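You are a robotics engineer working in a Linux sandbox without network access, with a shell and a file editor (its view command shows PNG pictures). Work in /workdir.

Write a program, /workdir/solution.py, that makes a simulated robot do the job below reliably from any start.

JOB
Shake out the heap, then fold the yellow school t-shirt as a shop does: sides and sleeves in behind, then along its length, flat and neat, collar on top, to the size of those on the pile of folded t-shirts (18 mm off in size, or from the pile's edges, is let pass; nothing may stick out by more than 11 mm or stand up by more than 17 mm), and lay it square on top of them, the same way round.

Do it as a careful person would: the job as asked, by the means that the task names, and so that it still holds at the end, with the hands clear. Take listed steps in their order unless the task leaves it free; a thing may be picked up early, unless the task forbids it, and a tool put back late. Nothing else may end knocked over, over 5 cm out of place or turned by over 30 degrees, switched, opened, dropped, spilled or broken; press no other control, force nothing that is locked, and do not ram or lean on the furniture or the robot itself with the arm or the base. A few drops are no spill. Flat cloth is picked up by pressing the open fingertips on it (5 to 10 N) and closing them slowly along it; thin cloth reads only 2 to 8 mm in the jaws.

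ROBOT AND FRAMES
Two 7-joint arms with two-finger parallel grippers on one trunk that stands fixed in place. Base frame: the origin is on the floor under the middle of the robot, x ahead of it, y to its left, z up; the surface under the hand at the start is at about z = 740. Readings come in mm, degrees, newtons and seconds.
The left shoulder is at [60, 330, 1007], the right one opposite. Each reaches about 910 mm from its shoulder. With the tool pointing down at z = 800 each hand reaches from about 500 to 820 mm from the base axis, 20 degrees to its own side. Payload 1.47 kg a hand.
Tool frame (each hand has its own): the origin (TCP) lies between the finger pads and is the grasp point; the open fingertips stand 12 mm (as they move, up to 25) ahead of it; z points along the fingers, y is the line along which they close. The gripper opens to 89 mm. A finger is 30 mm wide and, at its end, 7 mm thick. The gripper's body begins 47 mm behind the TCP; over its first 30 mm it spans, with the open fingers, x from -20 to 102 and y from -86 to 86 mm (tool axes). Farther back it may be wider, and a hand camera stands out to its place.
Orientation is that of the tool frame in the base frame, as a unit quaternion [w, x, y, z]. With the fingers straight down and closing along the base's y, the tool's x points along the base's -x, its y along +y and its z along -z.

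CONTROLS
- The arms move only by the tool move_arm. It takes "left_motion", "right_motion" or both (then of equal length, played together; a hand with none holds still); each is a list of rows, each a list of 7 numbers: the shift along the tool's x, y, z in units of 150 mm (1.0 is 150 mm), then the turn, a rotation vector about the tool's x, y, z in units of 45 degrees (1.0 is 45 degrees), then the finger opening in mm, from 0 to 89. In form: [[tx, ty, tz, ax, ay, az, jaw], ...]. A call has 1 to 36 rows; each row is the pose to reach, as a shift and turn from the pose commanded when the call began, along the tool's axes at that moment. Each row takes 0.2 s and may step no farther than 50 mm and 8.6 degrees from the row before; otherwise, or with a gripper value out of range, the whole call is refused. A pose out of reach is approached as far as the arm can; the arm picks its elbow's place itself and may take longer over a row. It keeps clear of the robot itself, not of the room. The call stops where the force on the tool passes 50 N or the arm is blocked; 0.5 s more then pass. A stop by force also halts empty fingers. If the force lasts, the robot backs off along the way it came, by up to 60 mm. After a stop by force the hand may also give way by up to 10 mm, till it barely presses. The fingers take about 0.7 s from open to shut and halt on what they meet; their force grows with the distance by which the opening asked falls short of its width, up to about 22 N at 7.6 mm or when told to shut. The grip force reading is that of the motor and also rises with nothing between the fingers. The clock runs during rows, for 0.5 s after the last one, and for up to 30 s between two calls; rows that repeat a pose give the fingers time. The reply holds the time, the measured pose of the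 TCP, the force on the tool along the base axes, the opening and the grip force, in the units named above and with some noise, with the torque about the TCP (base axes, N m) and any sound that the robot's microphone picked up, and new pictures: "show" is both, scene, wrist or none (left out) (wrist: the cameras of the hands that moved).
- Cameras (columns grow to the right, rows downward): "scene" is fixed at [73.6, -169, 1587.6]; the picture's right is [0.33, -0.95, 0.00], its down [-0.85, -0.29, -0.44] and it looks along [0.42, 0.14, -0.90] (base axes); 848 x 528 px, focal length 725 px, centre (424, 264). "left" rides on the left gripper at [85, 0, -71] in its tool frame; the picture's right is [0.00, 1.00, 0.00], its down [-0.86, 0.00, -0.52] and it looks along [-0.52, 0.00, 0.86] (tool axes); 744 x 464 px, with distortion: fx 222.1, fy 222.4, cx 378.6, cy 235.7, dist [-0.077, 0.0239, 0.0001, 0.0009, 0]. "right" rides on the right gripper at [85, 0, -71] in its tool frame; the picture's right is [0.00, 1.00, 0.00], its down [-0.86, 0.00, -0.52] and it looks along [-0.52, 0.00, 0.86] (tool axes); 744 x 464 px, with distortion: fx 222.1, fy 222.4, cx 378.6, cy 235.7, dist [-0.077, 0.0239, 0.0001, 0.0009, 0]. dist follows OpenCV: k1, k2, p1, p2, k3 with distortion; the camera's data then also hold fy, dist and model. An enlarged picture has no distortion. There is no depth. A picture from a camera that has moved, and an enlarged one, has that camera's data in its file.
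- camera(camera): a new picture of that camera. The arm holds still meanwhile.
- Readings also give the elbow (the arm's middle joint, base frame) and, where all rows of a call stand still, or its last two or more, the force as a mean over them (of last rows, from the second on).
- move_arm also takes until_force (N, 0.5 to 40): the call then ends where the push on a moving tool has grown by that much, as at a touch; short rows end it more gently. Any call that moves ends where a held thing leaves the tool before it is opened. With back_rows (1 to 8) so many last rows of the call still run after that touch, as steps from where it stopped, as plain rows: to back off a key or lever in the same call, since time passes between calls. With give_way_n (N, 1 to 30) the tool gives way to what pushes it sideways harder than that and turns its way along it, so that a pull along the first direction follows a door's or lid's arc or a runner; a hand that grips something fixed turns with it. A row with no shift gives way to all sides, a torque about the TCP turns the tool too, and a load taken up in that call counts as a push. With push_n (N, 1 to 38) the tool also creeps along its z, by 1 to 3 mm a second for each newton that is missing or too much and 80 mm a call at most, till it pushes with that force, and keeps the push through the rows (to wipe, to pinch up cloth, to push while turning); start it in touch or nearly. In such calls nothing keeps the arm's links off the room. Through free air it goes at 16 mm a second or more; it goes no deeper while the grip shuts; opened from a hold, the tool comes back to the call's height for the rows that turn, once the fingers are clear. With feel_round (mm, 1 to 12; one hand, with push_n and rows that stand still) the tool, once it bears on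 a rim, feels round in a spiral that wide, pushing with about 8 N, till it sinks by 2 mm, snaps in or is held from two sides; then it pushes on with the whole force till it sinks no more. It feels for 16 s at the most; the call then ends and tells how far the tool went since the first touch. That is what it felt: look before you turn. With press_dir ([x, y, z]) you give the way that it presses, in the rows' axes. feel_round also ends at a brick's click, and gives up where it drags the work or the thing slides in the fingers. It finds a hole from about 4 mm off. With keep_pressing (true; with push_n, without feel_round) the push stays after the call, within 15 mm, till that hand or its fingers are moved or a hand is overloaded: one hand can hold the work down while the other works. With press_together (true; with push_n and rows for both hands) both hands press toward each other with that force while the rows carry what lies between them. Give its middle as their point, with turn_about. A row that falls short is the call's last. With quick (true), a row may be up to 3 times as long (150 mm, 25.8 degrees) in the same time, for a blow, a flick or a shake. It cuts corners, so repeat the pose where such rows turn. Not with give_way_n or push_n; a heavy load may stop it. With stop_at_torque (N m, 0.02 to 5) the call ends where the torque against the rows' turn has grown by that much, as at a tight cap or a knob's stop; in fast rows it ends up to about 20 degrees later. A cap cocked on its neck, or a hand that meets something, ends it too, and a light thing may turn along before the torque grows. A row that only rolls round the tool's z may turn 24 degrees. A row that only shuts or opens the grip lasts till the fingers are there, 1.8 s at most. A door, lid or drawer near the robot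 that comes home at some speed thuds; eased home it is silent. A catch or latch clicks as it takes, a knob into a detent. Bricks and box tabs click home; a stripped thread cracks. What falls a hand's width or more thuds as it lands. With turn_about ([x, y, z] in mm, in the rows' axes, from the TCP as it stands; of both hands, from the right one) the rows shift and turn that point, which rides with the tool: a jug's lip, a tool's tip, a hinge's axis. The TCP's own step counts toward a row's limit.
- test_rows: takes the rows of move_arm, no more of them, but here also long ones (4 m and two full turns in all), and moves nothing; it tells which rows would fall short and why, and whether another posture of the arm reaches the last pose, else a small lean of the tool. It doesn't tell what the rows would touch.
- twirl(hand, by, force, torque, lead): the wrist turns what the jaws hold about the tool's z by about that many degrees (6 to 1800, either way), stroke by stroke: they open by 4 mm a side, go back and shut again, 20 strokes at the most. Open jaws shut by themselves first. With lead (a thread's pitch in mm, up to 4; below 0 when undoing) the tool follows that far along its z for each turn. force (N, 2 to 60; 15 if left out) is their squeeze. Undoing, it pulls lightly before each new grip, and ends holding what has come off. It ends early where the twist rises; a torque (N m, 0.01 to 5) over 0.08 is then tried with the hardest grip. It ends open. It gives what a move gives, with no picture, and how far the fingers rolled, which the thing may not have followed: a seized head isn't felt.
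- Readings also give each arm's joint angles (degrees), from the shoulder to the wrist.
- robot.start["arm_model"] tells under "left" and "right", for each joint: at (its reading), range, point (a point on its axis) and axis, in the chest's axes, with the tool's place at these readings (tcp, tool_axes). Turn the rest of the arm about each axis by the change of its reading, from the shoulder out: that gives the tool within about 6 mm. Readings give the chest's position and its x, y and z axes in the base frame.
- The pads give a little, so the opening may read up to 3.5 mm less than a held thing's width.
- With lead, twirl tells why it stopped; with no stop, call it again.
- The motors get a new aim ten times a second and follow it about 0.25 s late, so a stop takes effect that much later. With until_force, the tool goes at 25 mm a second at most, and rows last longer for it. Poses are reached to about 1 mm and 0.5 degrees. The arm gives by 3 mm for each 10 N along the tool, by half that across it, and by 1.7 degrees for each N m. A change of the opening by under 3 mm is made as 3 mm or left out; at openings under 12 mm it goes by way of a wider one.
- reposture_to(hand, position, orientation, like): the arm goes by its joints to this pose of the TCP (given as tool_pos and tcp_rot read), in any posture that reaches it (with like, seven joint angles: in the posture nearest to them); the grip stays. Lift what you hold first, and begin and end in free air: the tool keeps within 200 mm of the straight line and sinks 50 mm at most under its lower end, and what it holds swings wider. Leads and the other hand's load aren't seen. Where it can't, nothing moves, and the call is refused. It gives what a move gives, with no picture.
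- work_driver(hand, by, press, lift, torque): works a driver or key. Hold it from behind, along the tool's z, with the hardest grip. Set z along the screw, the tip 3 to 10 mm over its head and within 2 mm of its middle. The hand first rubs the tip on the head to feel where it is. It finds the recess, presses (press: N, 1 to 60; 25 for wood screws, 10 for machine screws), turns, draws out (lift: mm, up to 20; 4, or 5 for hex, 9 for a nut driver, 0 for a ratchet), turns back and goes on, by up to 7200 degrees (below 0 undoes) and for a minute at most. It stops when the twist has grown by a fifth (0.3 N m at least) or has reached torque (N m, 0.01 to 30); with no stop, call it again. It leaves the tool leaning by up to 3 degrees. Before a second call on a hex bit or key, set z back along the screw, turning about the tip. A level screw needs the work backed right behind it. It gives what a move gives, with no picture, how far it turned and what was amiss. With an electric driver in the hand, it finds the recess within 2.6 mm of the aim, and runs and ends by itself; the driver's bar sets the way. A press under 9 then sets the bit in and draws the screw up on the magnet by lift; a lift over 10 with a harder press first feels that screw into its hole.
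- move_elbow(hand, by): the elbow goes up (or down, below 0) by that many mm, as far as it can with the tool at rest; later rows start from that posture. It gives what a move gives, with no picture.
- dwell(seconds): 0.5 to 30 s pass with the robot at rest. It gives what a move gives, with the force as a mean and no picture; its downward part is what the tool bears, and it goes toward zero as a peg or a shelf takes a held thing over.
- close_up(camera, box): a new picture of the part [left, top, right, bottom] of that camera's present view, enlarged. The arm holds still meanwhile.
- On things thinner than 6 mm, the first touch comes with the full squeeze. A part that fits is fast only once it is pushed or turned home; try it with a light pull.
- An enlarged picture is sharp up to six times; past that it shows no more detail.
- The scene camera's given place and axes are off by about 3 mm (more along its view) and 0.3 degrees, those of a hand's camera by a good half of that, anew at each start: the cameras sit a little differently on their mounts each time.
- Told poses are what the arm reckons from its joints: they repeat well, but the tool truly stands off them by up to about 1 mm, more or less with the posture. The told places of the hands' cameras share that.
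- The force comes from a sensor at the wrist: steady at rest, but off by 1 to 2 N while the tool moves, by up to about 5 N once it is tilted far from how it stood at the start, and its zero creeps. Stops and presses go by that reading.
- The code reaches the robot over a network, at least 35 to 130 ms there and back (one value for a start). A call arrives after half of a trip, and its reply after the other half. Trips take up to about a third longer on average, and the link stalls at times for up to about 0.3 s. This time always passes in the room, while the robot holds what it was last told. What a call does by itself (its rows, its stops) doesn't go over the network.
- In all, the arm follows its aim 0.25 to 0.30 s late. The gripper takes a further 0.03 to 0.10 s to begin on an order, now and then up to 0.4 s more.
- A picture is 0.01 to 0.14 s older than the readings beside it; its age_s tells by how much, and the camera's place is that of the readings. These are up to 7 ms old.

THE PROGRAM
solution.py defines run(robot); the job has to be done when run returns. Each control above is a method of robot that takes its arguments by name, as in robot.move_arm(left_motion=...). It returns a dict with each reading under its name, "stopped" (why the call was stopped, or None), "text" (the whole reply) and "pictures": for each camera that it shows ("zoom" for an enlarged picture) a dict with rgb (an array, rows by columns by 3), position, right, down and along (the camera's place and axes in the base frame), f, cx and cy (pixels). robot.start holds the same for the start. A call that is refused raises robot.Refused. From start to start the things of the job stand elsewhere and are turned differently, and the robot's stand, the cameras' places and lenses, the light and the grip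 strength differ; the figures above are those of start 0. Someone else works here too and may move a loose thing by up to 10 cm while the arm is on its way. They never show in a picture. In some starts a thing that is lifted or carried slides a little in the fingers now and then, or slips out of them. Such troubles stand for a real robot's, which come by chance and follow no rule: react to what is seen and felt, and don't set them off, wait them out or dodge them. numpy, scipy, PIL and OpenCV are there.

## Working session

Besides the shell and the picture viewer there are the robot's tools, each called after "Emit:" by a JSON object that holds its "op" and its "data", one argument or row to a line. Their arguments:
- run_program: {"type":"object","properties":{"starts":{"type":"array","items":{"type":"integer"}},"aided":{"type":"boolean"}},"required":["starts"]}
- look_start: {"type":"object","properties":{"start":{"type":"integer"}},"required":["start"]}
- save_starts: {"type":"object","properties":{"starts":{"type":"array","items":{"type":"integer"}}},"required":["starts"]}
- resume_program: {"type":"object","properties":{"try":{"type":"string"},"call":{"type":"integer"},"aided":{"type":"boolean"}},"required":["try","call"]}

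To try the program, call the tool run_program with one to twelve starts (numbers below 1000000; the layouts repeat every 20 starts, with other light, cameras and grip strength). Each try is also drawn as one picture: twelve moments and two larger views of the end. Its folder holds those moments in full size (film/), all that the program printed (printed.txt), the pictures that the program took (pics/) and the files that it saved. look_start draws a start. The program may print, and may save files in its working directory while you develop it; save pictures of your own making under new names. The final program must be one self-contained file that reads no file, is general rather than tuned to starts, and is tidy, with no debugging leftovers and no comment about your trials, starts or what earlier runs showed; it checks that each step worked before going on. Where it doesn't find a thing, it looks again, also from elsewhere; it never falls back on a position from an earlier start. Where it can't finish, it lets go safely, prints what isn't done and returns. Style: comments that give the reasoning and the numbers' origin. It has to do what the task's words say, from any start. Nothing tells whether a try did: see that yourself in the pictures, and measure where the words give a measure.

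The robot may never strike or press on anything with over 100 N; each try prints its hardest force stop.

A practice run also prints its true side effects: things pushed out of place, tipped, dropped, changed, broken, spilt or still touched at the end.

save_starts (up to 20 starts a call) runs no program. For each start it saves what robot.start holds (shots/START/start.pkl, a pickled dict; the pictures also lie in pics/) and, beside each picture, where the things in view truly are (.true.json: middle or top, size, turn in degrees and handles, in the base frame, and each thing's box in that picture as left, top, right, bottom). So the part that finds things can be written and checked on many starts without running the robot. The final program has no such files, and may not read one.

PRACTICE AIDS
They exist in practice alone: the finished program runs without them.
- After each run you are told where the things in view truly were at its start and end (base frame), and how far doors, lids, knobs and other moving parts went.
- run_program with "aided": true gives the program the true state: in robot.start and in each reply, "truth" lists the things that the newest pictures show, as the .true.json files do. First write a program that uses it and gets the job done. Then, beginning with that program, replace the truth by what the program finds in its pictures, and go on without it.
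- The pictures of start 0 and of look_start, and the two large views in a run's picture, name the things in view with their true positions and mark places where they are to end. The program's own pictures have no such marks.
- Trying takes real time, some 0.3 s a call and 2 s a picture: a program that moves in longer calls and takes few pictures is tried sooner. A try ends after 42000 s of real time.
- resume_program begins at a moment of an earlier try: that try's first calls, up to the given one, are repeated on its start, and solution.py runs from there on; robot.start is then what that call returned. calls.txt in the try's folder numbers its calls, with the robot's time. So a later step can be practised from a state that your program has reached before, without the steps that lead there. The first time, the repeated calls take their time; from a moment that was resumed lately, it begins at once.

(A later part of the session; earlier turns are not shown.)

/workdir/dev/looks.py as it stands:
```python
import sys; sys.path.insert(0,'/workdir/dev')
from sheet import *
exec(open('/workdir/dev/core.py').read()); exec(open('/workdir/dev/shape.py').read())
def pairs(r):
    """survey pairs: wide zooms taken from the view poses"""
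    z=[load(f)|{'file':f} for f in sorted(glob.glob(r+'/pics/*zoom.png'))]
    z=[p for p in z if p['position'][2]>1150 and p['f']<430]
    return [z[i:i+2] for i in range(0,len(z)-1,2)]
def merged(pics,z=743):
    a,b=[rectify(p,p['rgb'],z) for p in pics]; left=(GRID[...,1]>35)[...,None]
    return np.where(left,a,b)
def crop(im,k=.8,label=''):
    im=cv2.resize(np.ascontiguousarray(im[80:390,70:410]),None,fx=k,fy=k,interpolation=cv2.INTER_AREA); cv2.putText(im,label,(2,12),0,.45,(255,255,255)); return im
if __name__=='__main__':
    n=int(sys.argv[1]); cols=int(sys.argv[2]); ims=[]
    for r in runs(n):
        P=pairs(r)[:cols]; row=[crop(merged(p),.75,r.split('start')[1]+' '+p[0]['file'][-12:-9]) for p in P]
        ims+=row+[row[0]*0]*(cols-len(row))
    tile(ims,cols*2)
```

```bash
cd /workdir/dev; cat e6.py; cat t_pile.py; cat /tmp/neck.py; cat mock2.py
```

```text
VAR=dict(length=('flip','tri','high')[K%3], corner=(30,42)[K%2], press=(3,7)[K//2%2])
def hold_and_lay(A,v,f,kind,tag):
    if kind=='hem':
        jaw,bite,inward=34,38,-f.axis; ends=[v.nearest(f.place((467,k*150)),f.axis)+k*7*perp(f.axis) for k in (1,-1)]; length=450
    else:
        jaw,bite,inward=50,31,f.axis; ends=[v.nearest(f.place((72,k*190)),turn2(f.a)@[-.85,.53*k]) for k in (1,-1)]; length=385
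    pts=sorted((e+inward*bite for e in ends),key=lambda p:-p[1]); w=np.linalg.norm(pts[0]-pts[1])/2+3
    G=[Grip(h,p,inward,jaw) for h,p in zip(HANDS,pts)]; top=TABLE+length+50
    choose_yaws(A,G); log('HOLD',kind,pts[0],pts[1],[round(g.yaw) for g in G])
    if not pinch(A,G,tag): return [{h:A.at(h,z=850,jaw=60) for h in HANDS}]
    x=470; mid=np.mean(pts,0); up={g.hand:A.at(g.hand,g.spot+(np.array([x,YC])-mid)*.3,930) for g in G}
    legs=[up|{'step':80},two(A,x,top,w)|{'step':100},*shake(two(A,x,top,w),2,110)]; toward=True
    if kind=='hem':
        A.go(*legs); legs=[]; A.look('scene'); note(A,tag+' hang'); own=truth(A,'yellow')['own_corners']; toward=own[0][1]<own[1][1]
    x0,x1=(770,295) if toward else (225,690); L=lay(A,w,length,x0,x1+30*(kind=='top'))
    if kind=='hem':
        A.go(*L[:8]); L=L[8:]
        for h in HANDS: zoom(A,h,[0,0,744,464],tag+'_mid')
    A.go(*legs,*L)
    d=np.array([-1. if toward else 1.,0])
    return release_legs(A,{h:d for h in HANDS},7,bite-5)
def corner_pinch(A,h,T,inw,depth=18,park={}):
    g=Grip(h,T+inw*depth+perp(inw)*28,perp(inw),56,-1.5,still=False); choose_yaws(A,[g],prefer={h:SIDE[h]*240},park=park)
    A.go(*down_legs([g],park),*close_legs([g])); return T+inw*depth
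def corners(A,T,inw):
    corner_pinch(A,'left',T,inw,park={'right':view_pose('right',-480,480,1100)})
    hi=A.at('left',(440,-80),1380,250)
    A.go({'left':A.at('left',z=1000),'step':100},{'left':hi,'step':120},*shake({'left':hi},2),{'rows':1},
         {'left':A.at('left',(440,-170),1250,250),'step':90},{'left':A.at('left',(420,490),830,270),'right':view_pose('right',-150,430,1080),'step':80})
    e=A.cmd['left'][:2]; m=biggest(yellow_map(A.look('right'))); note(A,'laid1')
    T,inw=tail(m,lambda P:np.linalg.norm(P-e,axis=1)*(P[:,1]<320)); log('tail',T,inw)
    g=corner_pinch(A,'right',T,inw); w=np.linalg.norm(g-e)/2
    A.go(two(A,480,1150,w,55)|{'step':100})
    w=stretch(A,260)
    A.go(*shake(two(A,480,1150,w-12,55),1),two(A,740,1100,w-5,55)|{'step':90},two(A,330,785,w-5,55)|{'step':70},
         {h:two(A,330,785,w-5,55)[h]+[0,0,0,0,0,0,60] for h in HANDS})
    return [{h:A.at(h,z=880,jaw=70) for h in HANDS}|{'step':140}]
def arc(g,to,end,n,shape):
    out=[]; D=np.linalg.norm(to-g.spot)
    for k in range(1,n+1):
        a=np.pi*k/n; u=(1-np.cos(a))/2; up=D*np.sin(a)*(.42 if shape=='high' else .33)
        if shape=='tri': u=k/n; up=D*min(u*1.15,.44,(1-u)*1.1)
        out.append(tips_at(g.hand,g.spot+(to-g.spot)*u,12+(end-12)*u+up,g.yaw,0))
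    return out
def fold_over(A,moves,end,sweep,n,tag,before=(),shape='low'):
    """moves: (grip, target)"""
    G=[m[0] for m in moves]; park={h:view_pose(h,SIDE[h]*400) for h in HANDS if h not in [g.hand for g in G]}
    def carry():
        arcs={g.hand:arc(g,to,end,n,shape) for g,to in moves}
        return [{h:a[k] for h,a in arcs.items()}|{'step':140} for k in range(n)]
    choose_yaws(A,G,carry,park=park); log('FOLD',tag,[(g.hand,g.spot.round().tolist(),to.round().tolist(),round(g.yaw)) for g,to in moves])
    spots=[g.spot.copy() for g in G]
    pinch(A,G,tag,before,park)
    moves=[(g,to-(g.spot-s)) for (g,to),s in zip(moves,spots)]
    A.go(*carry())
    for g in G: zoom(A,g.hand,[250,130,510,330],tag+'_over')
    return release_legs(A,{g.hand:unit(to-g.spot) for g,to in moves},end,sweep)
CREASE=110.
def side_move(view,f,part,k,hand):
    L=f.local(view.P)*[1,k]; inward=-k*perp(f.axis)
    if part=='hem':
        bite,jaw=28,45; hem=np.percentile(L[(L[:,1]>100),0],99.5); near=L[abs(L[:,0]-hem+35)<10]
        edge=near[:,1].max(); spot=(hem-22,edge-bite); to=(hem-22,2*CREASE-(edge-bite))
    else:
        bite,jaw=38,52; near=L[(L[:,0]<330)]
        T=near[np.argmax(near[:,1]+.1*near[:,0])]; spot=(T[0]+10,T[1]-bite); to=(135,2*CREASE-(267-bite))
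    return [(Grip(hand,f.place((spot[0],k*spot[1])),inward,jaw),f.place((to[0],k*to[1])))]
def run(robot):
    log('VAR',VAR)
    try: job(robot)
    except Exception as e: print('failed',repr(e)[:200]); log(traceback.format_exc())
def job(robot):
    A=Arms(robot); pile=truth(A,'blue')
    c=GRID[biggest(yellow_map(robot.start['pictures']['right'],790)&yellow_map(robot.start['pictures']['left'],790))].mean(0)
    A.go(dict(right=A.at('right',c,930,-180,89),left=view_pose('left',520,430),step=140),dict(right=A.at('right',c,800,-180,89)),dict(right=A.at('right',jaw=0,xy=c,z=800,yaw=-180)))
    hi=A.at('right',(440,200),1220,-230)
    A.go({'right':A.at('right',z=950),'step':90},{'right':hi,'step':120},*shake({'right':hi}),{'right':A.at('right',(440,240),1050,-230),'step':90},
         {'right':A.at('right',(440,-220),810,-230),'step':80},{'right':A.at('right',(440,-220),810,-230,70)},
         {'right':A.at('right',(440,-230),920,-230,89),'step':140},dict(right=view_pose('right',-330,430),left=view_pose('left',230,430),step=140))
    m=biggest(yellow_map(A.look('left'))); note(A,'laid0')
    legs=corners(A,*tail(m,lambda P:P[:,1])); did=None
    for k in range(7):
        v=survey(A,f'look{k}',*legs); F={p:best_fit(v,p) for p in ('top','hem','body')}; S={p:F[p].shown(p) for p in F}; f=F['body']
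        L=f.local(v.P); span=(-L[:,1].min(),L[:,1].max()); badge=v.badge(f); length=np.percentile(L[abs(L[:,1])<120,0],99.8)
        log('FIT',{p:round(x,2) for p,x in S.items()},'cover',round(f.cover,2),'outside',f.outside,'badge',badge,'span',*span,'length',length,'a',np.degrees(f.a),'t',f.t)
        if S['body']>.7 and f.cover>.88 and badge<1500 and min(span)>215 and abs(f.axis[0])>.9: break
        if k==6 or A.last['clock']>125: print('not opened'); return
        if S['hem']>.72 and not (did=='hem' and S['top']>.72): did='hem'
        elif S['top']>.72: did='top'
        else: did='corners'
        if did=='corners':
            c=v.P.mean(0); legs=corners(A,*tail(v.mask,lambda P:np.linalg.norm(P-c,axis=1)-.4*P[:,1]))
        else: legs=hold_and_lay(A,v,F[did],did,f'lay{k}')
    left=1 if perp(f.axis)[1]>0 else -1; legs=[]
    for h in HANDS: legs=fold_over(A,side_move(v,f,'hem',left*SIDE[h],h),11,26,5,'hem'+h,legs)
    v=survey(A,'hems',*legs); f=Fit(v,f.a,f.t,'collar') if 0 else f; legs=[]
    for h,end in zip(HANDS,(11,14)): legs=fold_over(A,side_move(v,f,'sleeve',left*SIDE[h],h),end,36,8,'sleeve'+h,legs)
    v=survey(A,'strip',*legs)
    c,a,length,width=box(v,np.degrees(f.a)); d=way(a); hem=c+d*length/2
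    L=(v.P-c)@turn2(np.radians(a)); collar=c+d*np.percentile(L[abs(L[:,1])<75,0],.15); log('strip length',np.linalg.norm(hem-collar))
    sides=sorted((k*perp(d)*(width/2-21) for k in (1,-1)),key=lambda p:-p[1]); mid=(hem+collar)/2
    if VAR['length']=='flip':
        legs=fold_over(A,[(Grip(h,hem-d*36+s,-d,40,-1),collar+d*(3+36)+s) for h,s in zip(HANDS,sides)],20,32,12,'length')
        v=overhead(A,'right',(collar+mid)/2,'folded0',*legs)
        c,a,length,width=box(v,a); d=way(a); nose=c+d*length/2; w=width/2-23
        sides=sorted((k*perp(d)*w for k in (1,-1)),key=lambda p:-p[1])
        G=[Grip(h,nose-d*30+s,-d,40,0) for h,s in zip(HANDS,sides)]; choose_yaws(A,G); pinch(A,G,'flip')
        toward=d[0]>0; x0,x1=(770,505) if toward else (230,490)
        A.go({g.hand:A.at(g.hand,g.spot-d*50,900) for g in G},two(A,c[0]-d[0]*40,1035,w+2),*lay(A,w+2,240,x0,x1,z1=12))
        legs=release_legs(A,{h:np.array([-1. if toward else 1.,0]) for h in HANDS},16,28); a=0. if toward else 180.
        v=overhead(A,'right',(x1+(90 if toward else -90),YC),'folded',*legs)
    else:
        n=14 if VAR['length']=='tri' else 8
        legs=fold_over(A,[(Grip(h,collar+d*60+s,d,50,-1),hem-d*57+s) for h,s in zip(HANDS,sides)],20,38,n,'length',shape=VAR['length'])
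        v=overhead(A,'right',(hem+mid)/2,'folded',*legs)
    c,a,length,width=box(v,a); R=turn2(np.radians(a)); bite=VAR['corner']
    pc=np.array(pile['centre'][:2]); pa=pile['yaw']+90; Rp=turn2(np.radians(pa))
    own=np.array([-length/2,-width/2])+bite*way(45); h0=heading(own)
    g=Grip('right',c+R@own,R@way(45),bite+10,0.)
    P,H=tow_path(g.spot,a+h0,pc+Rp@own,pa+h0,pc,pa,bite)
    room=lambda y:min(175-abs(-(y+t-heading(p-SHOULDER['right'][:2]))-180) for p,t in zip([g.spot,*P],[0,*H]))
    g.yaw=max(g.yaws(),key=room); log('tow yaw',g.yaw,H[-1],'room',room(g.yaw))
    pinch(A,[g],'tow',park={'left':view_pose('left',430)})
    out=np.linalg.norm(np.maximum(abs((P-pc)@Rp)-[122,107],0),axis=1); on=int(np.argmax(out==0)); left_=np.arange(len(P))[::-1]*26.
    up=np.where(np.arange(len(P))<on,np.interp(out,[50,130],[80,16]),np.interp(left_,[0,60,230],[53,62,80]))
    path=[{'right':tips_at('right',p,z,g.yaw+t,0),'step':140} for p,z,t in zip(P,up,H)]
    cuts=[0,max(on-3,1),(on+len(P))//2,len(P)]
    for i in range(3):
        j=cuts[i+1]-1; mid=P[j]-122*way(a+h0+H[j]); eye={'left':view_pose('left',max(mid[1]+330,0),min(mid[0],560),1130),'step':140}
        if A.gap(A.rows([*path[cuts[i]:cuts[i+1]],eye]))<40: eye={'left':view_pose('left',330),'step':140}
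        A.go(*path[cuts[i]:cuts[i+1]],eye); zoom_at(A,'left',mid,780,220,f'tow{i}'); note(A,f'tow{i}'); log('planned',P[j],'turn',a+H[j])
    legs=release_legs(A,{'right':-Rp@way(45)},41+14,bite-4,40)
    for k in range(2):
        v=overhead(A,'right',pc,f'placed{k}',*legs,z=TABLE+53)
        c,a,length,width=box(v,pa); off=(c-pc)@Rp; log('RESULT off',off,'turn',a-pa,'size',length,width)
        print('off',np.round(off),'turn',round(a-pa),'size',round(length),round(width),'top',truth(A,'yellow')['top_z'])
        if k: break
        yaw=legal_yaw('right',c,a+90)
        A.go({'right':tips_at('right',c,41+34,yaw,80),'step':140})
        A.go({'right':tips_at('right',c,41+1,yaw,80),'step':5},until_force=VAR['press'])
        z=A.cmd['right'][2]; log('pressed at',z-tip(80)-781); A.go({'rows':1,'right':A.cmd['right']})
        A.go({'right':pose('right',pc,z,yaw+pa-a,80),'step':8,'turn':2.5,'rows':3})
        legs=[{'right':A.at('right',z=z+60)}]
import sys; sys.path.insert(0,'/workdir/dev')
from looks import *
exec(open('dev/moves.py').read())
log=lambda *a:None
def chroma(rgb):
    g=np.log(cv2.GaussianBlur(rgb.astype('f4'),(0,0),.8)+8); return np.dstack([g[...,2]-g[...,1],g[...,0]-g[...,1]])
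def find_pile(pic,z=772):
    seen=rectify(pic,np.ones(pic['rgb'].shape[:2],'f4'),z)>.99
    X,Y=GRID[...,0],GRID[...,1]; zone=seen&(X>235)&(X<820)&(Y>-740)&(Y<-150)
    C=rectify(pic,chroma(pic['rgb']),z); table=np.median(C[zone],0); d=np.linalg.norm(C-table,axis=2)
    blob=biggest(cv2.morphologyEx((zone&(d>.25)&~yellow_map(pic,z)).astype('u1'),cv2.MORPH_OPEN,np.ones((9,9))))
    top=np.median(C[blob],0); u=top-table; t=(C-table)@u/(u@u)
    mask=fill(outline_of(biggest(cv2.morphologyEx((zone&(t>.5)).astype('u1'),cv2.MORPH_OPEN,np.ones((2,2))))))
    class S: pass
    v=S(); v.P=GRID[mask]; P=outline_of(mask); v.rim=P,normals(P,3)
    a=cv2.minAreaRect(v.P.astype('f4'))[2]; c,a,l,w=box(v,a)
    g=np.log(rectify(pic,pic['rgb'].astype('f4').sum(2),z+8)+20); line=cv2.GaussianBlur(g,(0,0),4)-cv2.GaussianBlur(g,(0,0),1.2)
    sc=[]
    for k in range(4):
        L=(GRID-c)@turn2(np.radians(a+90*k)); m=(L[...,0]>30)&(L[...,0]<85)&(abs(L[...,1])<60); sc.append(float(np.sqrt(np.mean(line[m]**2))))
    k=int(np.argmax(sc)); c,a,l,w=box(v,a+90*k); L=(v.rim[0]-c)@turn2(np.radians(a))
    return c,a,l,w,np.roll(sc,-k),np.linalg.norm(u),L.min(0),L.max(0)
for r in runs(10)+runs(3):
    f=r+'/z_pile_right.png' if '010' in r else r+'/pics/003_zoom.png'; s=int(r.split('start')[1])%20
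    T=sum((json.load(open(x))['things'] for x in glob.glob(f'shots/{s}/**/*.true.json',recursive=True)),[]); t=[x for x in T if 'blue' in x['name']]
    t=t[0] if t else dict(centre=[409,-531],yaw=-101)
    c,a,l,w,sc,u,lo,hi=find_pile(load(f)); pa=t['yaw']+90
    print(s,'off',((c-t['centre'][:2])@turn2(np.radians(pa))).round(1),'da',round((a-pa+180)%360-180,1),'size',round(l),round(w),(sc*1000).round(),round(u,2),lo.round(),hi.round())
def neckline(pic,origin,axis,z):
    dn,v=np.meshgrid(np.arange(20,110.),np.arange(-75,76.),indexing='ij')
    W=origin+dn[...,None]*axis+v[...,None]*perp(axis); u,w=project(pic,np.dstack([W,np.full(dn.shape,z)]))
    im=cv2.remap(pic['rgb'].astype('f4').sum(2),u.astype('f4'),w.astype('f4'),cv2.INTER_LINEAR)
    if im.min()<=0: return None
    g=np.log(im+20); dark=np.clip(cv2.GaussianBlur(g,(0,0),5)-cv2.GaussianBlur(g,(0,0),1.5),-.05,.05)
    s=np.arange(-44,45); best=0
    for d0 in range(54,88,2):
        for sag in (22,28,34):
            for shift in range(-14,15,2):
                line=dark[np.round(d0-20-sag*(s/44)**2).astype(int).clip(0),s+shift+75]
                best=max(best,min(line[:45].mean(),line[44:].mean()))
    return best
"""Dry run with canned shirt outlines drawn into the cameras."""
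import sys,os; sys.path.insert(0,'/workdir/dev')
from mock import *
import cv2
g={}; exec(open('/workdir/solution.py').read(),g)
case=int(os.environ.get('CASE',0)); O=g['OUTLINE']; turn2=g['turn2']
def placed(P,a,c): return (P-[233,0])@turn2(np.radians(a)).T+c
class M(Mock):
    poly=placed(O*.5+[116,0],80,(440,0)); badge=None; z=743
    def pic(s,cam,box=None):
        if cam=='scene': return s.start['pictures']['scene']
        w,x,y,z=s.st[cam+'_tcp_rot']; R=Rot.from_quat([x,y,z,w]).as_matrix()
        p=dict(position=np.array(s.st[cam+'_tool_pos'])+R@[85,0,-71],right=R@[0,1,0],down=R@[-.856,0,-.517],along=R@[-.517,0,.856],f=222.,cx=378.,cy=236.); W,H=744,464
        if box: k=744/(box[2]-box[0]); p.update(f=222*k,cx=(378-box[0])*k,cy=(236-box[1])*k); H=int((box[3]-box[1])*k)
        im=np.zeros((H,W,3),'u1'); im[:]=(110,140,160)
        def draw(P,col,z):
            u,v=g['project'](p,np.c_[P,np.full(len(P),z)]); cv2.fillPoly(im,[np.c_[u,v].round().astype('i4')],col)
        draw(s.poly,(230,200,40),s.z)
        if s.badge is not None: draw(s.badge,(50,70,180),743)
        p['rgb']=im; return p
    def camera(s,camera): return dict(s.st,pictures={camera:s.pic(camera)})
    def close_up(s,camera,box): return dict(s.st,pictures={'zoom':s.pic(camera,box)})
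    def test_rows(s,**k): return dict(text='ok')
m=M(int(os.environ.get('ST',0))); m.start['truth']=m.st['truth']
disc=np.array([(165+37*np.cos(a),37*np.sin(a)) for a in np.linspace(0,6.2,20)])
A0=(183,4)[case]; C=((500,35),(490,35))[case]
rect=lambda a,b:np.array([(a,-108),(a,108),(b,108),(b,-108)],float)
def stage(tag):
    m.badge=None
    if tag=='look0': m.poly=placed(np.array([(122,-269),(47,-150),(11,-70),(0,-59),(12,0),(0,59),(11,70),(47,150),(122,269),(218,211),(208,179),(466,176)],float)*[1,-1],138,(390,55))
    elif tag=='look1':
        m.poly=placed(np.array([(122,269),(218,211),(208,179),(466,176),(466,-176),(208,-179),(218,-211),(122,-269)],float),10,(430,55))
        own=[t for t in m.st['truth'] if 'yellow' in t['name']][0]['own_corners']; own[0][1]=500*(2*case-1)
    elif tag.startswith('look') or tag=='hems': m.poly=placed(O,A0,C)
    elif tag=='strip': m.poly=placed(rect(5,467),A0,C)
    elif tag=='folded0': m.poly=placed(rect(5,240),A0,C); m.z=750
    elif tag=='folded': m.poly=placed(rect(228,467),A0,C); m.z=750
    elif tag.startswith('placed'):
        b=[t for t in m.st['truth'] if 'blue' in t['name']][0]; m.poly=placed(rect(111,355),b['yaw']+96,np.array(b['centre'][:2])+10); m.z=793
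for name,k in (('survey',1),('overhead',3)):
    def wrap(f,k):
        def w(*a,**kw): stage(a[k]); return f(*a,**kw)
        return w
    g[name]=wrap(g[name],k)
g['run'](m)
```

```bash
cd /workdir; cat dev/mock.py dev/looks.py dev/tags.py dev/mg.py dev/stereo.py; ls runs/009_start2 runs/009_start2/film; cat runs/009_start2/log.txt | grep -v '^      ' | cut -c1-220
```

```text
"""Kinematic dry run: checks row limits, reach and python errors without the simulator."""
import pickle, sys, numpy as np, copy
from scipy.spatial.transform import Rotation as Rot
class Refused(Exception): pass
class Mock:
    Refused=Refused
    def __init__(s,n=0):
        s.start=pickle.load(open(f'/workdir/shots/{n}/start.pkl','rb')); s.st={k:copy.deepcopy(v) for k,v in s.start.items()}
        import json; s.st['truth']=s.start['truth']=json.load(open(f'/workdir/shots/{n}/pics/000_scene.true.json'))['things']
    def move_arm(s,left_motion=None,right_motion=None,quick=False,**kw):
        for h,M in (('left',left_motion),('right',right_motion)):
            if M is None: continue
            assert 1<=len(M)<=36
            w,x,y,z=s.st[h+'_tcp_rot']; R0=Rot.from_quat([x,y,z,w]); p0=np.array(s.st[h+'_tool_pos']); pp,Rp=p0,R0
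            for r in M:
                p=p0+R0.apply(np.array(r[:3])*150); R=R0*Rot.from_rotvec(np.array(r[3:6])*45,degrees=True); k=3 if quick else 1
                assert np.linalg.norm(p-pp)<=50*k and np.degrees((Rp.inv()*R).magnitude())<=8.6*k and 0<=r[6]<=89,(h,np.linalg.norm(p-pp),np.degrees((Rp.inv()*R).magnitude()))
                zz=R.apply([0,0,1]); v=p-247*zz-[60,330 if h=='left' else -330,1007]; a=v@zz; d=np.hypot(a,np.linalg.norm(v-a*zz)-76)
                if d>645: print('   !!! reach',h,p.round(),round(d))
                pp,Rp=p,R
            x,y,z,w=R.as_quat(); s.st[h+'_tcp_rot']=[w,x,y,z]; s.st[h+'_tool_pos']=p.tolist(); s.st[h+'_opening']=max(r[6],4); n=len(M)
        s.st['clock']=round(s.st['clock']+.2*n+.6,1); s.st['text']=''
        return dict(s.st)
    def camera(s,camera): return dict(s.st)
    def close_up(s,camera,box): return dict(s.st,pictures={"zoom":s.st["pictures"][camera]})
if __name__=='__main__':
    g={}; exec(open('/workdir/solution.py').read(),g); g['run'](Mock())
import sys; sys.path.insert(0,'/workdir/dev')
from sheet import *
exec(open('/workdir/dev/core.py').read()); exec(open('/workdir/dev/shape.py').read())
def pairs(r):
    """survey pairs: wide zooms taken from the view poses"""
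    z=[load(f)|{'file':f} for f in sorted(glob.glob(r+'/pics/*zoom.png'))]
    z=[p for p in z if p['position'][2]>1150 and p['f']<430]
    return [z[i:i+2] for i in range(0,len(z)-1,2)]
def merged(pics,z=743):
    a,b=[rectify(p,p['rgb'],z) for p in pics]; left=(GRID[...,1]>35)[...,None]
    return np.where(left,a,b)
def crop(im,k=.8,label=''):
    im=cv2.resize(np.ascontiguousarray(im[80:390,70:410]),None,fx=k,fy=k,interpolation=cv2.INTER_AREA); cv2.putText(im,label,(2,12),0,.45,(255,255,255)); return im
if __name__=='__main__':
    n=int(sys.argv[1]); cols=int(sys.argv[2]); ims=[]
    for r in runs(n):
        P=pairs(r)[:cols]; row=[crop(merged(p),.75,r.split('start')[1]+' '+p[0]['file'][-12:-9]) for p in P]
        ims+=row+[row[0]*0]*(cols-len(row))
    tile(ims,cols*2)
import sys; sys.path.insert(0,'/workdir/dev')
from sheet import *
def tagged(n,starts,tags,w=400,out='view/o.png'):
    ims=[]
    for s in starts:
        for t in tags:
            f=glob.glob(f'runs/{n:03d}_start{s}/z_{t}*.png')
            if f:
                im=cv2.imread(sorted(f)[0])[...,::-1]; im=np.ascontiguousarray(cv2.resize(im,(w,int(w*im.shape[0]/im.shape[1])),interpolation=cv2.INTER_AREA))[:int(w*.8)]
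                cv2.putText(im,f'{s} {t}',(2,12),0,.45,(255,255,255))
            else: im=np.zeros((10,w,3),'u1')
            ims.append(im)
    tile(ims,len(tags),out)
if __name__=='__main__':
    tagged(int(sys.argv[1]),sys.argv[2].split(','),sys.argv[3].split(','),int(sys.argv[4]) if len(sys.argv)>4 else 400)
import sys; sys.path.insert(0,'/workdir/dev')
from sheet import *
def mg(n,s,tag,box=(190,810,-270,340),sc=1.3,z=744):
    fs=[f'runs/{n:03d}_start{s}/z_{tag}_{h}.png' for h in ('left','right')]; fs=[f for f in fs if os.path.exists(f)]
    if not fs: return np.zeros((10,10,3),'u1')
    ims=[ortho(load(f),z,*box,s=sc) for f in fs]
    if len(ims)==2:
        m=[i[i.min(2)>0].mean(0) for i in ims]; ims[1]=np.clip(ims[1]*(m[0]/m[1]),0,255).astype('u1')
        c=int((box[3]-35)/sc); im=np.hstack([ims[0][:,:c],ims[1][:,c:]])
    else: im=ims[0]
    im=np.ascontiguousarray(im); cv2.putText(im,f'{s} {tag}',(2,14),0,.5,(255,255,255)); return im
if __name__=='__main__':
    n=int(sys.argv[1]); items=[x.split(':') for x in sys.argv[2].split(',')]
    tile([mg(n,s,t,sc=float(sys.argv[4]) if len(sys.argv)>4 else 1.3) for s,t in items],int(sys.argv[3]))
import sys; sys.path.insert(0,'/workdir/dev')
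from sheet import *
def height_map(pics,box,zs,s=1.5,win=9):
    """plane sweep; returns height, score, mask"""
    C=[];M=[]
    for z in zs:
        ims=[ortho(p,z,*box,s=s).astype('f4') for p in pics]
        yel=[((np.minimum(i[...,0],i[...,1])-i[...,2])/(np.maximum(i[...,0],i[...,1])+12)>.3) for i in ims]
        g=[np.log(i[...,:2].mean(2)+10) for i in ims]
        g=[cv2.GaussianBlur(x,(0,0),1.2)-cv2.GaussianBlur(x,(0,0),5) for x in g]
        B=lambda x:cv2.GaussianBlur(x,(0,0),win/s)
        c=0;n=0
        for i in range(len(g)):
            for j in range(i):
                a=g[i]/np.sqrt(cv2.GaussianBlur(g[i]**2,(0,0),4)+1e-5); b=g[j]/np.sqrt(cv2.GaussianBlur(g[j]**2,(0,0),4)+1e-5)
                c=c+B(a*b)/np.sqrt(B(a*a)*B(b*b)+1e-9); n+=1
        C.append(c/n); M.append(np.all(yel,0))
    C=cv2.GaussianBlur(np.array(C).reshape(len(zs),-1),(1,5),1).reshape(len(zs),*C[0].shape); k=C.argmax(0)
    return np.array(zs)[k],C.max(0),np.take_along_axis(np.array(M),k[None],0)[0]
def show(H,S,M,lo,hi,thr=.3):
    im=cv2.applyColorMap(np.clip((H-lo)/(hi-lo)*255,0,255).astype('u1'),cv2.COLORMAP_JET)[...,::-1].copy(); im[(S<thr)]//=4
    for r in range(20,H.shape[0],28):
        for c in range(10,H.shape[1],28):
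            if S[r,c]>thr and M[r,c]: cv2.putText(im,'%d'%(H[r,c]-lo),(c-8,r+4),0,.35,(0,0,0))
    return im
runs/009_start2:
calls.txt
film
film.png
log.txt
pics
printed.txt
solution.py
z_folded_right.json
z_folded_right.png
z_hemleft_over_left.json
z_hemleft_over_left.png
z_hemleft_pinch0_left.json
z_hemleft_pinch0_left.png
z_hemright_over_right.json
z_hemright_over_right.png
z_hemright_pinch0_right.json
z_hemright_pinch0_right.png
z_hems_left.json
z_hems_left.png
z_hems_right.json
z_hems_right.png
z_lay0_pinch0_left.json
z_lay0_pinch0_left.png
z_lay0_pinch0_right.json
z_lay0_pinch0_right.png
z_lay1_mid_left.json
z_lay1_mid_left.png
z_lay1_mid_right.json
z_lay1_mid_right.png
z_lay1_pinch0_left.json
z_lay1_pinch0_left.png
z_lay1_pinch0_right.json
z_lay1_pinch0_right.png
z_lay2_pinch0_left.json
z_lay2_pinch0_left.png
z_lay2_pinch0_right.json
z_lay2_pinch0_right.png
z_length_over_left.json
z_length_over_left.png
z_length_over_right.json
z_length_over_right.png
z_length_pinch0_left.json
z_length_pinch0_left.png
z_length_pinch0_right.json
z_length_pinch0_right.png
z_look0_left.json
z_look0_left.png
z_look0_right.json
z_look0_right.png
z_look1_left.json
z_look1_left.png
z_look1_right.json
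z_look1_right.png
z_look2_left.json
z_look2_left.png
z_look2_right.json
z_look2_right.png
z_look3_left.json
z_look3_left.png
z_look3_right.json
z_look3_right.png
z_placed0_right.json
z_placed0_right.png
z_placed1_right.json
z_placed1_right.png
z_sleeveleft_over_left.json
z_sleeveleft_over_left.png
z_sleeveleft_pinch0_left.json
z_sleeveleft_pinch0_left.png
z_sleeveright_over_right.json
z_sleeveright_over_right.png
z_sleeveright_pinch0_right.json
z_sleeveright_pinch0_right.png
z_strip_left.json
z_strip_left.png
z_strip_right.json
z_strip_right.png
z_tow0_left.json
z_tow0_left.png
z_tow1_left.json
z_tow1_left.png
z_tow2_left.json
z_tow2_left.png
z_tow_pinch0_right.json
z_tow_pinch0_right.png
z_tow_pinch1_right.json
z_tow_pinch1_right.png

runs/009_start2/film:
00_0s.png
01_14s.png
02_26s.png
03_41s.png
04_52s.png
05_63s.png
06_80s.png
07_93s.png
08_104s.png
09_122s.png
10_141s.png
11_155s.png
VAR {'length': 'high', 'corner': 30, 'press': 7}
  #1 rows 17q t 5.9 dt 5.9 real 264 gap 219 
  #2 rows 26q t 13.6 dt 7.7 real 528 gap 196 
SNAP laid0 n 3 own [[572.0, -44.0, 748.0], [489.0, -88.0, 749.0], [427.0, -143.0, 750.0], [431.0, -114.0, 773.0]] neck [414.0, -239.0, 756.0] open 0.2 top 837.0 mid [451.0, -185.0, 768.0]
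  #4 rows 15q t 18.7 dt 5.1 real 136 gap 343 
  #5 rows 26q t 26.0 dt 7.3 real 238 gap 216 
SNAP laid1 n 6 own [[420.0, 520.0, 814.0], [420.0, 306.0, 741.0], [470.0, -26.0, 747.0], [361.0, 272.0, 741.0]] neck [392.0, 61.0, 741.0] open 0.4 top 833.0 mid [422.0, 228.0, 760.0]
tail [478.0, -22.0] [-0.5, 0.9]
  #7 rows 14q t 31.1 dt 5.1 real 190 gap 357 
  #8 rows 5q t 33.5 dt 2.4 real 105 gap 369 
  #9 rows 22 t 35.8 dt 2.3 real 89 gap 399 stopped in row 7 (left hand): the force on the tool changed by as much as was asked; the commanded pose now lies on the row's line, as far along as the tool got
stretched to 561.1
  #10 rows 15q t 40.5 dt 4.7 real 199 gap 423 
  #11 rows 4q t 42.0 dt 1.5 real 5 gap 435 
SNAP look0 n 13 own [[318.0, 356.0, 750.0], [517.0, 121.0, 756.0], [330.0, -220.0, 763.0], [609.0, 204.0, 746.0]] neck [526.0, -67.0, 742.0] open 0.6 top 766.0 mid [407.0, 70.0, 745.0]
FIT {'top': 1.0, 'hem': 0.34, 'body': 0.4} cover 0.6 outside 36.4 badge 0.0 span 270.1 242.4 length 393.6 a 141.3 t [535.4, -76.7]
HOLD top [576.1, 137.7] [344.0, -172.4] [233, -307]
  #14 rows 14q t 46.1 dt 4.1 real 95 gap 253 
  #17 rows 26q t 52.2 dt 6.1 real 229 gap 249 
  #18 rows 8q t 54.7 dt 2.5 real 109 gap 283 
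SNAP look1 n 20 own [[691.0, 200.0, 742.0], [649.0, -141.0, 757.0], [319.0, -213.0, 749.0], [321.0, 287.0, 747.0]] neck [363.0, 34.0, 748.0] open 0.8 top 774.0 mid [437.0, 37.0, 746.0]
FIT {'top': 0.17, 'hem': 1.0, 'body': 0.58} cover 0.8 outside 21.3 badge 0.0 span 264.8 233.4 length 455.0 a -4.1 t [226.7, 61.7]
HOLD hem [656.0, 187.2] [620.4, -121.7] [264, -276]
  #21 rows 14q t 58.9 dt 4.2 real 133 gap 201 
  #24 rows 13q t 62.7 dt 3.8 real 124 gap 201 
SNAP lay1 hang n 25 own [[471.0, 212.0, 1216.0], [470.0, -137.0, 1239.0], [477.0, -156.0, 836.0], [460.0, 208.0, 840.0]] neck [467.0, 23.0, 775.0] open 0.1 top 1239.0 mid [469.0, 24.0, 987.0]
  #26 rows 10q t 65.4 dt 2.7 real 122 gap 207 
  #29 rows 4q t 67.2 dt 1.8 real 81 gap 207 
  #30 rows 8q t 69.6 dt 2.4 real 100 gap 207 
SNAP look2 n 32 own [[741.0, 208.0, 742.0], [750.0, -134.0, 747.0], [371.0, -144.0, 743.0], [381.0, 193.0, 741.0]] neck [289.0, 26.0, 742.0] open 0.9 top 766.0 mid [507.0, 28.0, 745.0]
FIT {'top': 1.0, 'hem': 0.98, 'body': 1.0} cover 0.9 outside 14.5 badge 0.0 span 214.9 211.9 length 466.8 a 0.8 t [274.7, 25.5]
HOLD top [372.1, 213.7] [374.6, -166.9] [270, -270]
  #33 rows 14q t 73.6 dt 4.0 real 119 gap 271 
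  #36 rows 26q t 79.7 dt 6.1 real 262 gap 271 
  #37 rows 8q t 82.2 dt 2.5 real 85 gap 277 
SNAP look3 n 39 own [[706.0, 215.0, 742.0], [696.0, -129.0, 755.0], [323.0, -217.0, 751.0], [332.0, 277.0, 741.0]] neck [259.0, 40.0, 742.0] open 0.9 top 772.0 mid [450.0, 39.0, 745.0]
FIT {'top': 0.5, 'hem': 1.0, 'body': 1.0} cover 0.9 outside 64.1 badge 0.0 span 251.3 246.6 length 462.0 a 360.6 t [244.4, 38.5]
FOLD hemleft [('left', [682.0, 188.0], [683.0, 118.0], 181)]
  #40 rows 16q t 86.7 dt 4.5 real 106 gap 486 
  #42 rows 5 t 88.4 dt 1.7 real 68 gap 471 
FOLD hemright [('right', [676.0, -104.0], [675.0, -30.0], -179)]
  #44 rows 21q t 93.4 dt 5.0 real 147 gap 381 
  #46 rows 5 t 95.2 dt 1.8 real 61 gap 394 
  #48 rows 10q t 98.8 dt 3.6 real 66 gap 337 
SNAP hems n 50 own [[696.0, 97.0, 756.0], [686.0, -13.0, 755.0], [345.0, -214.0, 753.0], [357.0, 281.0, 743.0]] neck [256.0, 41.0, 742.0] open 0.8 top 767.0 mid [457.0, 39.0, 746.0]
FOLD sleeveleft [('left', [384.0, 248.0], [379.0, 31.0], 181)]
  #51 rows 16q t 104.2 dt 5.4 real 143 gap 497 
  #53 rows 8 t 107.3 dt 3.1 real 125 gap 358 
FOLD sleeveright [('right', [356.0, -172.0], [379.0, 49.0], -179)]
  #55 rows 21q t 112.2 dt 4.9 real 184 gap 304 
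  #57 rows 8 t 114.7 dt 2.5 real 117 gap 297 
  #59 rows 10q t 117.7 dt 3.0 real 112 gap 225 
SNAP strip n 61 own [[686.0, 81.0, 754.0], [684.0, -12.0, 755.0], [379.0, 108.0, 765.0], [358.0, 22.0, 755.0]] neck [242.0, 41.0, 742.0] open 0.6 top 774.0 mid [458.0, 45.0, 748.0]
BOX [474.5, 42.4] 358.8 size [464.2, 217.6] out lo [16.2, 12.2] out hi [1.6, 7.3]
strip length 471.7
FOLD length [('left', [297.0, 134.0], [651.0, 126.0], 269), ('right', [293.0, -42.0], [648.0, -49.0], -271)]
  #62 rows 14q t 121.6 dt 3.9 real 124 gap 66 
  #65 rows 8q t 124.0 dt 2.4 real 123 gap 66 
  #68 rows 9q t 126.8 dt 2.8 real 120 gap 66 
SNAP folded n 69 own [[687.0, 81.0, 751.0], [686.0, -19.0, 749.0], [607.0, 49.0, 745.0], [615.0, 8.0, 749.0]] neck [664.0, 34.0, 760.0] open 0.3 top 791.0 mid [589.0, 40.0, 752.0]
BOX [591.0, 36.9] 359.3 size [227.0, 238.9] out lo [2.6, 6.9] out hi [2.5, 2.9]
TOW (10, 620, 620, 39, 514, 0, 0, 611)
tow yaw -225.7 -4.3 room 97.6
  #70 rows 14q t 130.5 dt 3.7 real 116 gap 321 
EMPTY ['right']
  #72 rows 12q t 133.6 dt 3.1 real 174 gap 419 
  #74 rows 10q t 137.1 dt 3.5 real 176 gap 382 
SNAP tow0 n 75 own [[585.0, -51.0, 750.0], [644.0, -133.0, 749.0], [539.0, -125.0, 745.0], [569.0, -155.0, 749.0]] neck [596.0, -103.0, 762.0] open 0.3 top 804.0 mid [529.0, -142.0, 754.0]
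planned [521.5, -260.4] turn 392.3
  #76 rows 11q t 140.8 dt 3.7 real 146 gap 351 
SNAP tow1 n 77 own [[574.0, -271.0, 749.0], [608.0, -365.0, 748.0], [516.0, -330.0, 768.0], [540.0, -366.0, 777.0]] neck [609.0, -310.0, 748.0] open 0.3 top 825.0 mid [502.0, -348.0, 773.0]
planned [464.7, -468.0] turn 384.9
  #78 rows 8q t 143.1 dt 2.3 real 99 gap 341 
SNAP tow2 n 79 own [[506.0, -409.0, 790.0], [497.0, -507.0, 790.0], [422.0, -431.0, 786.0], [423.0, -477.0, 791.0]] neck [517.0, -463.0, 789.0] open 0.3 top 820.0 mid [401.0, -441.0, 791.0]
planned [300.5, -529.8] turn 355.0
  #80 rows 8q t 146.4 dt 3.3 real 50 gap 333 
SNAP placed0 n 81 own [[506.0, -408.0, 790.0], [497.0, -507.0, 790.0], [422.0, -431.0, 786.0], [423.0, -477.0, 791.0]] neck [517.0, -463.0, 789.0] open 0.3 top 820.0 mid [401.0, -441.0, 791.0]
BOX [406.6, -441.8] -4.7 size [227.0, 228.7] out lo [6.5, 8.1] out hi [8.7, 6.9]
RESULT off [5.8, -1.3] turn 0.3 size 227.0 228.7
  #82 rows 2q t 147.5 dt 1.1 real 3 gap 522 
  #83 rows 7 t 149.8 dt 2.3 real 60 gap 528 stopped in row 7 (right hand): the force on the tool changed by as much as was asked; the commanded pose now lies on the row's line, as far along as the tool got
pressed at 9.1
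  #84 rows 1 t 151.1 dt 1.3 real 60 gap 528 
  #85 rows 3 t 152.3 dt 1.2 real 59 gap 528 
  #86 rows 4q t 154.6 dt 2.3 real 36 gap 520 
SNAP placed1 n 87 own [[505.0, -409.0, 790.0], [496.0, -507.0, 791.0], [421.0, -429.0, 786.0], [421.0, -475.0, 795.0]] neck [513.0, -462.0, 792.0] open 0.3 top 819.0 mid [400.0, -440.0, 791.0]
BOX [406.0, -441.5] -4.9 size [226.2, 229.1] out lo [5.9, 8.2] out hi [8.9, 6.1]
RESULT off [5.1, -1.0] turn 0.1 size 226.2 229.1
```

View /workdir/start0/pics/000_scene.png

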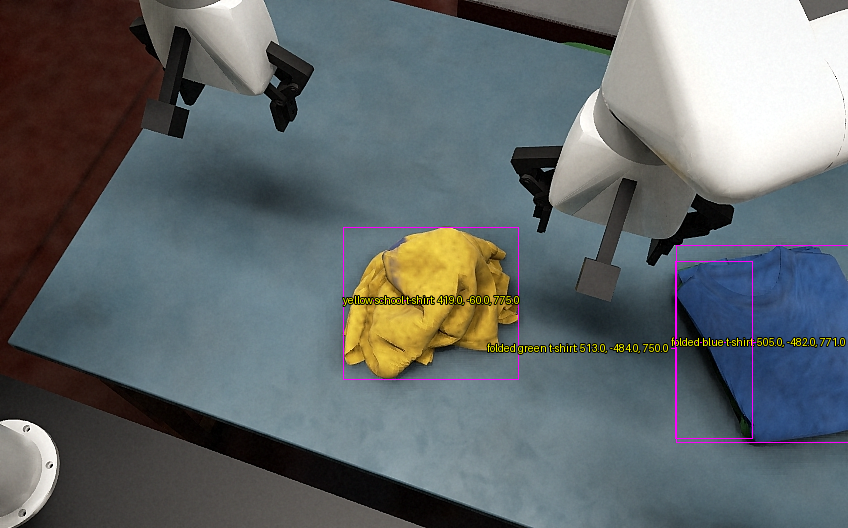

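```bash
cd /workdir; cat dev/sheet.py; python dev/looks.py 9 4; cp view/o.png view/a.png; python dev/mg.py 9 2:look2,2:hems,2:strip,1:strip,1:folded,2:folded 3 1.4; cp view/o.png view/b.png
```

```text
import sys,glob; sys.path.insert(0,'/workdir/dev')
from vis import *
def sheet(files,out='view/o.png',w=400,cols=4,orth=False,box=(180,920,-420,500)):
    ims=[]
    for f in files:
        p=load(f)
        im=ortho(p,742,*box,s=(box[3]-box[2])/w) if orth else cv2.resize(p['rgb'],(w,int(w*.623)),interpolation=cv2.INTER_AREA)
        im=np.ascontiguousarray(im); t=f.split('/'); cv2.putText(im,t[1][-7:]+' '+t[-1][:-4],(2,12),0,.42,(255,80,255),1); ims.append(im)
    ims=[i[:ims[0].shape[0],:ims[0].shape[1]] for i in ims]
    while len(ims)%cols: ims.append(ims[0]*0)
    save(out,np.vstack([np.hstack(ims[i:i+cols]) for i in range(0,len(ims),cols)]))
import re,os
def snaps(run):
    out={}
    for l in open(run+'/log.txt'):
        m=re.match(r'SNAP (.*) n (\d+) own (.*) neck (.*) open (.*) top',l)
        if m: out[m[1]]=dict(n=int(m[2]),own=eval(m[3]),neck=eval(m[4]),open=m[5])
    return out
def fused(files,w=380,box=(180,860,-300,440),pts=None,label=''):
    s=(box[3]-box[2])/w; ims=[ortho(load(f),744,*box,s=s) for f in files]
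    sc=[cv2.blur((np.minimum(i[...,0],i[...,1]).astype('f4')-i[...,2]>40).astype('f4'),(1,1))+.1*(i.max(2)>60) for i in ims]
    tot=[(x>.5).sum() for x in sc]; im=ims[int(np.argmax(tot))].copy()
    for k,p in enumerate(pts or []):
        c=(int((box[3]-p[1])/s),int((box[1]-p[0])/s)); cv2.circle(im,c,2,(255,0,0),-1); cv2.putText(im,'0123n'[k],(c[0]+3,c[1]),0,.45,(255,0,0),1)
    cv2.putText(im,label,(2,12),0,.45,(255,255,255),1); return im
def tile(ims,cols,out='view/o.png'):
    h=max(i.shape[0] for i in ims); w=max(i.shape[1] for i in ims)
    ims=[np.pad(i,((0,h-i.shape[0]),(0,w-i.shape[1]),(0,0))) for i in ims]
    while len(ims)%cols: ims.append(ims[0]*0)
    save(out,np.vstack([np.hstack(ims[i:i+cols]) for i in range(0,len(ims),cols)]))
def runs(n): return sorted(glob.glob(f'runs/{n:03d}_start*'),key=lambda r:int(re.search(r'start(\d+)',r)[1]))
```

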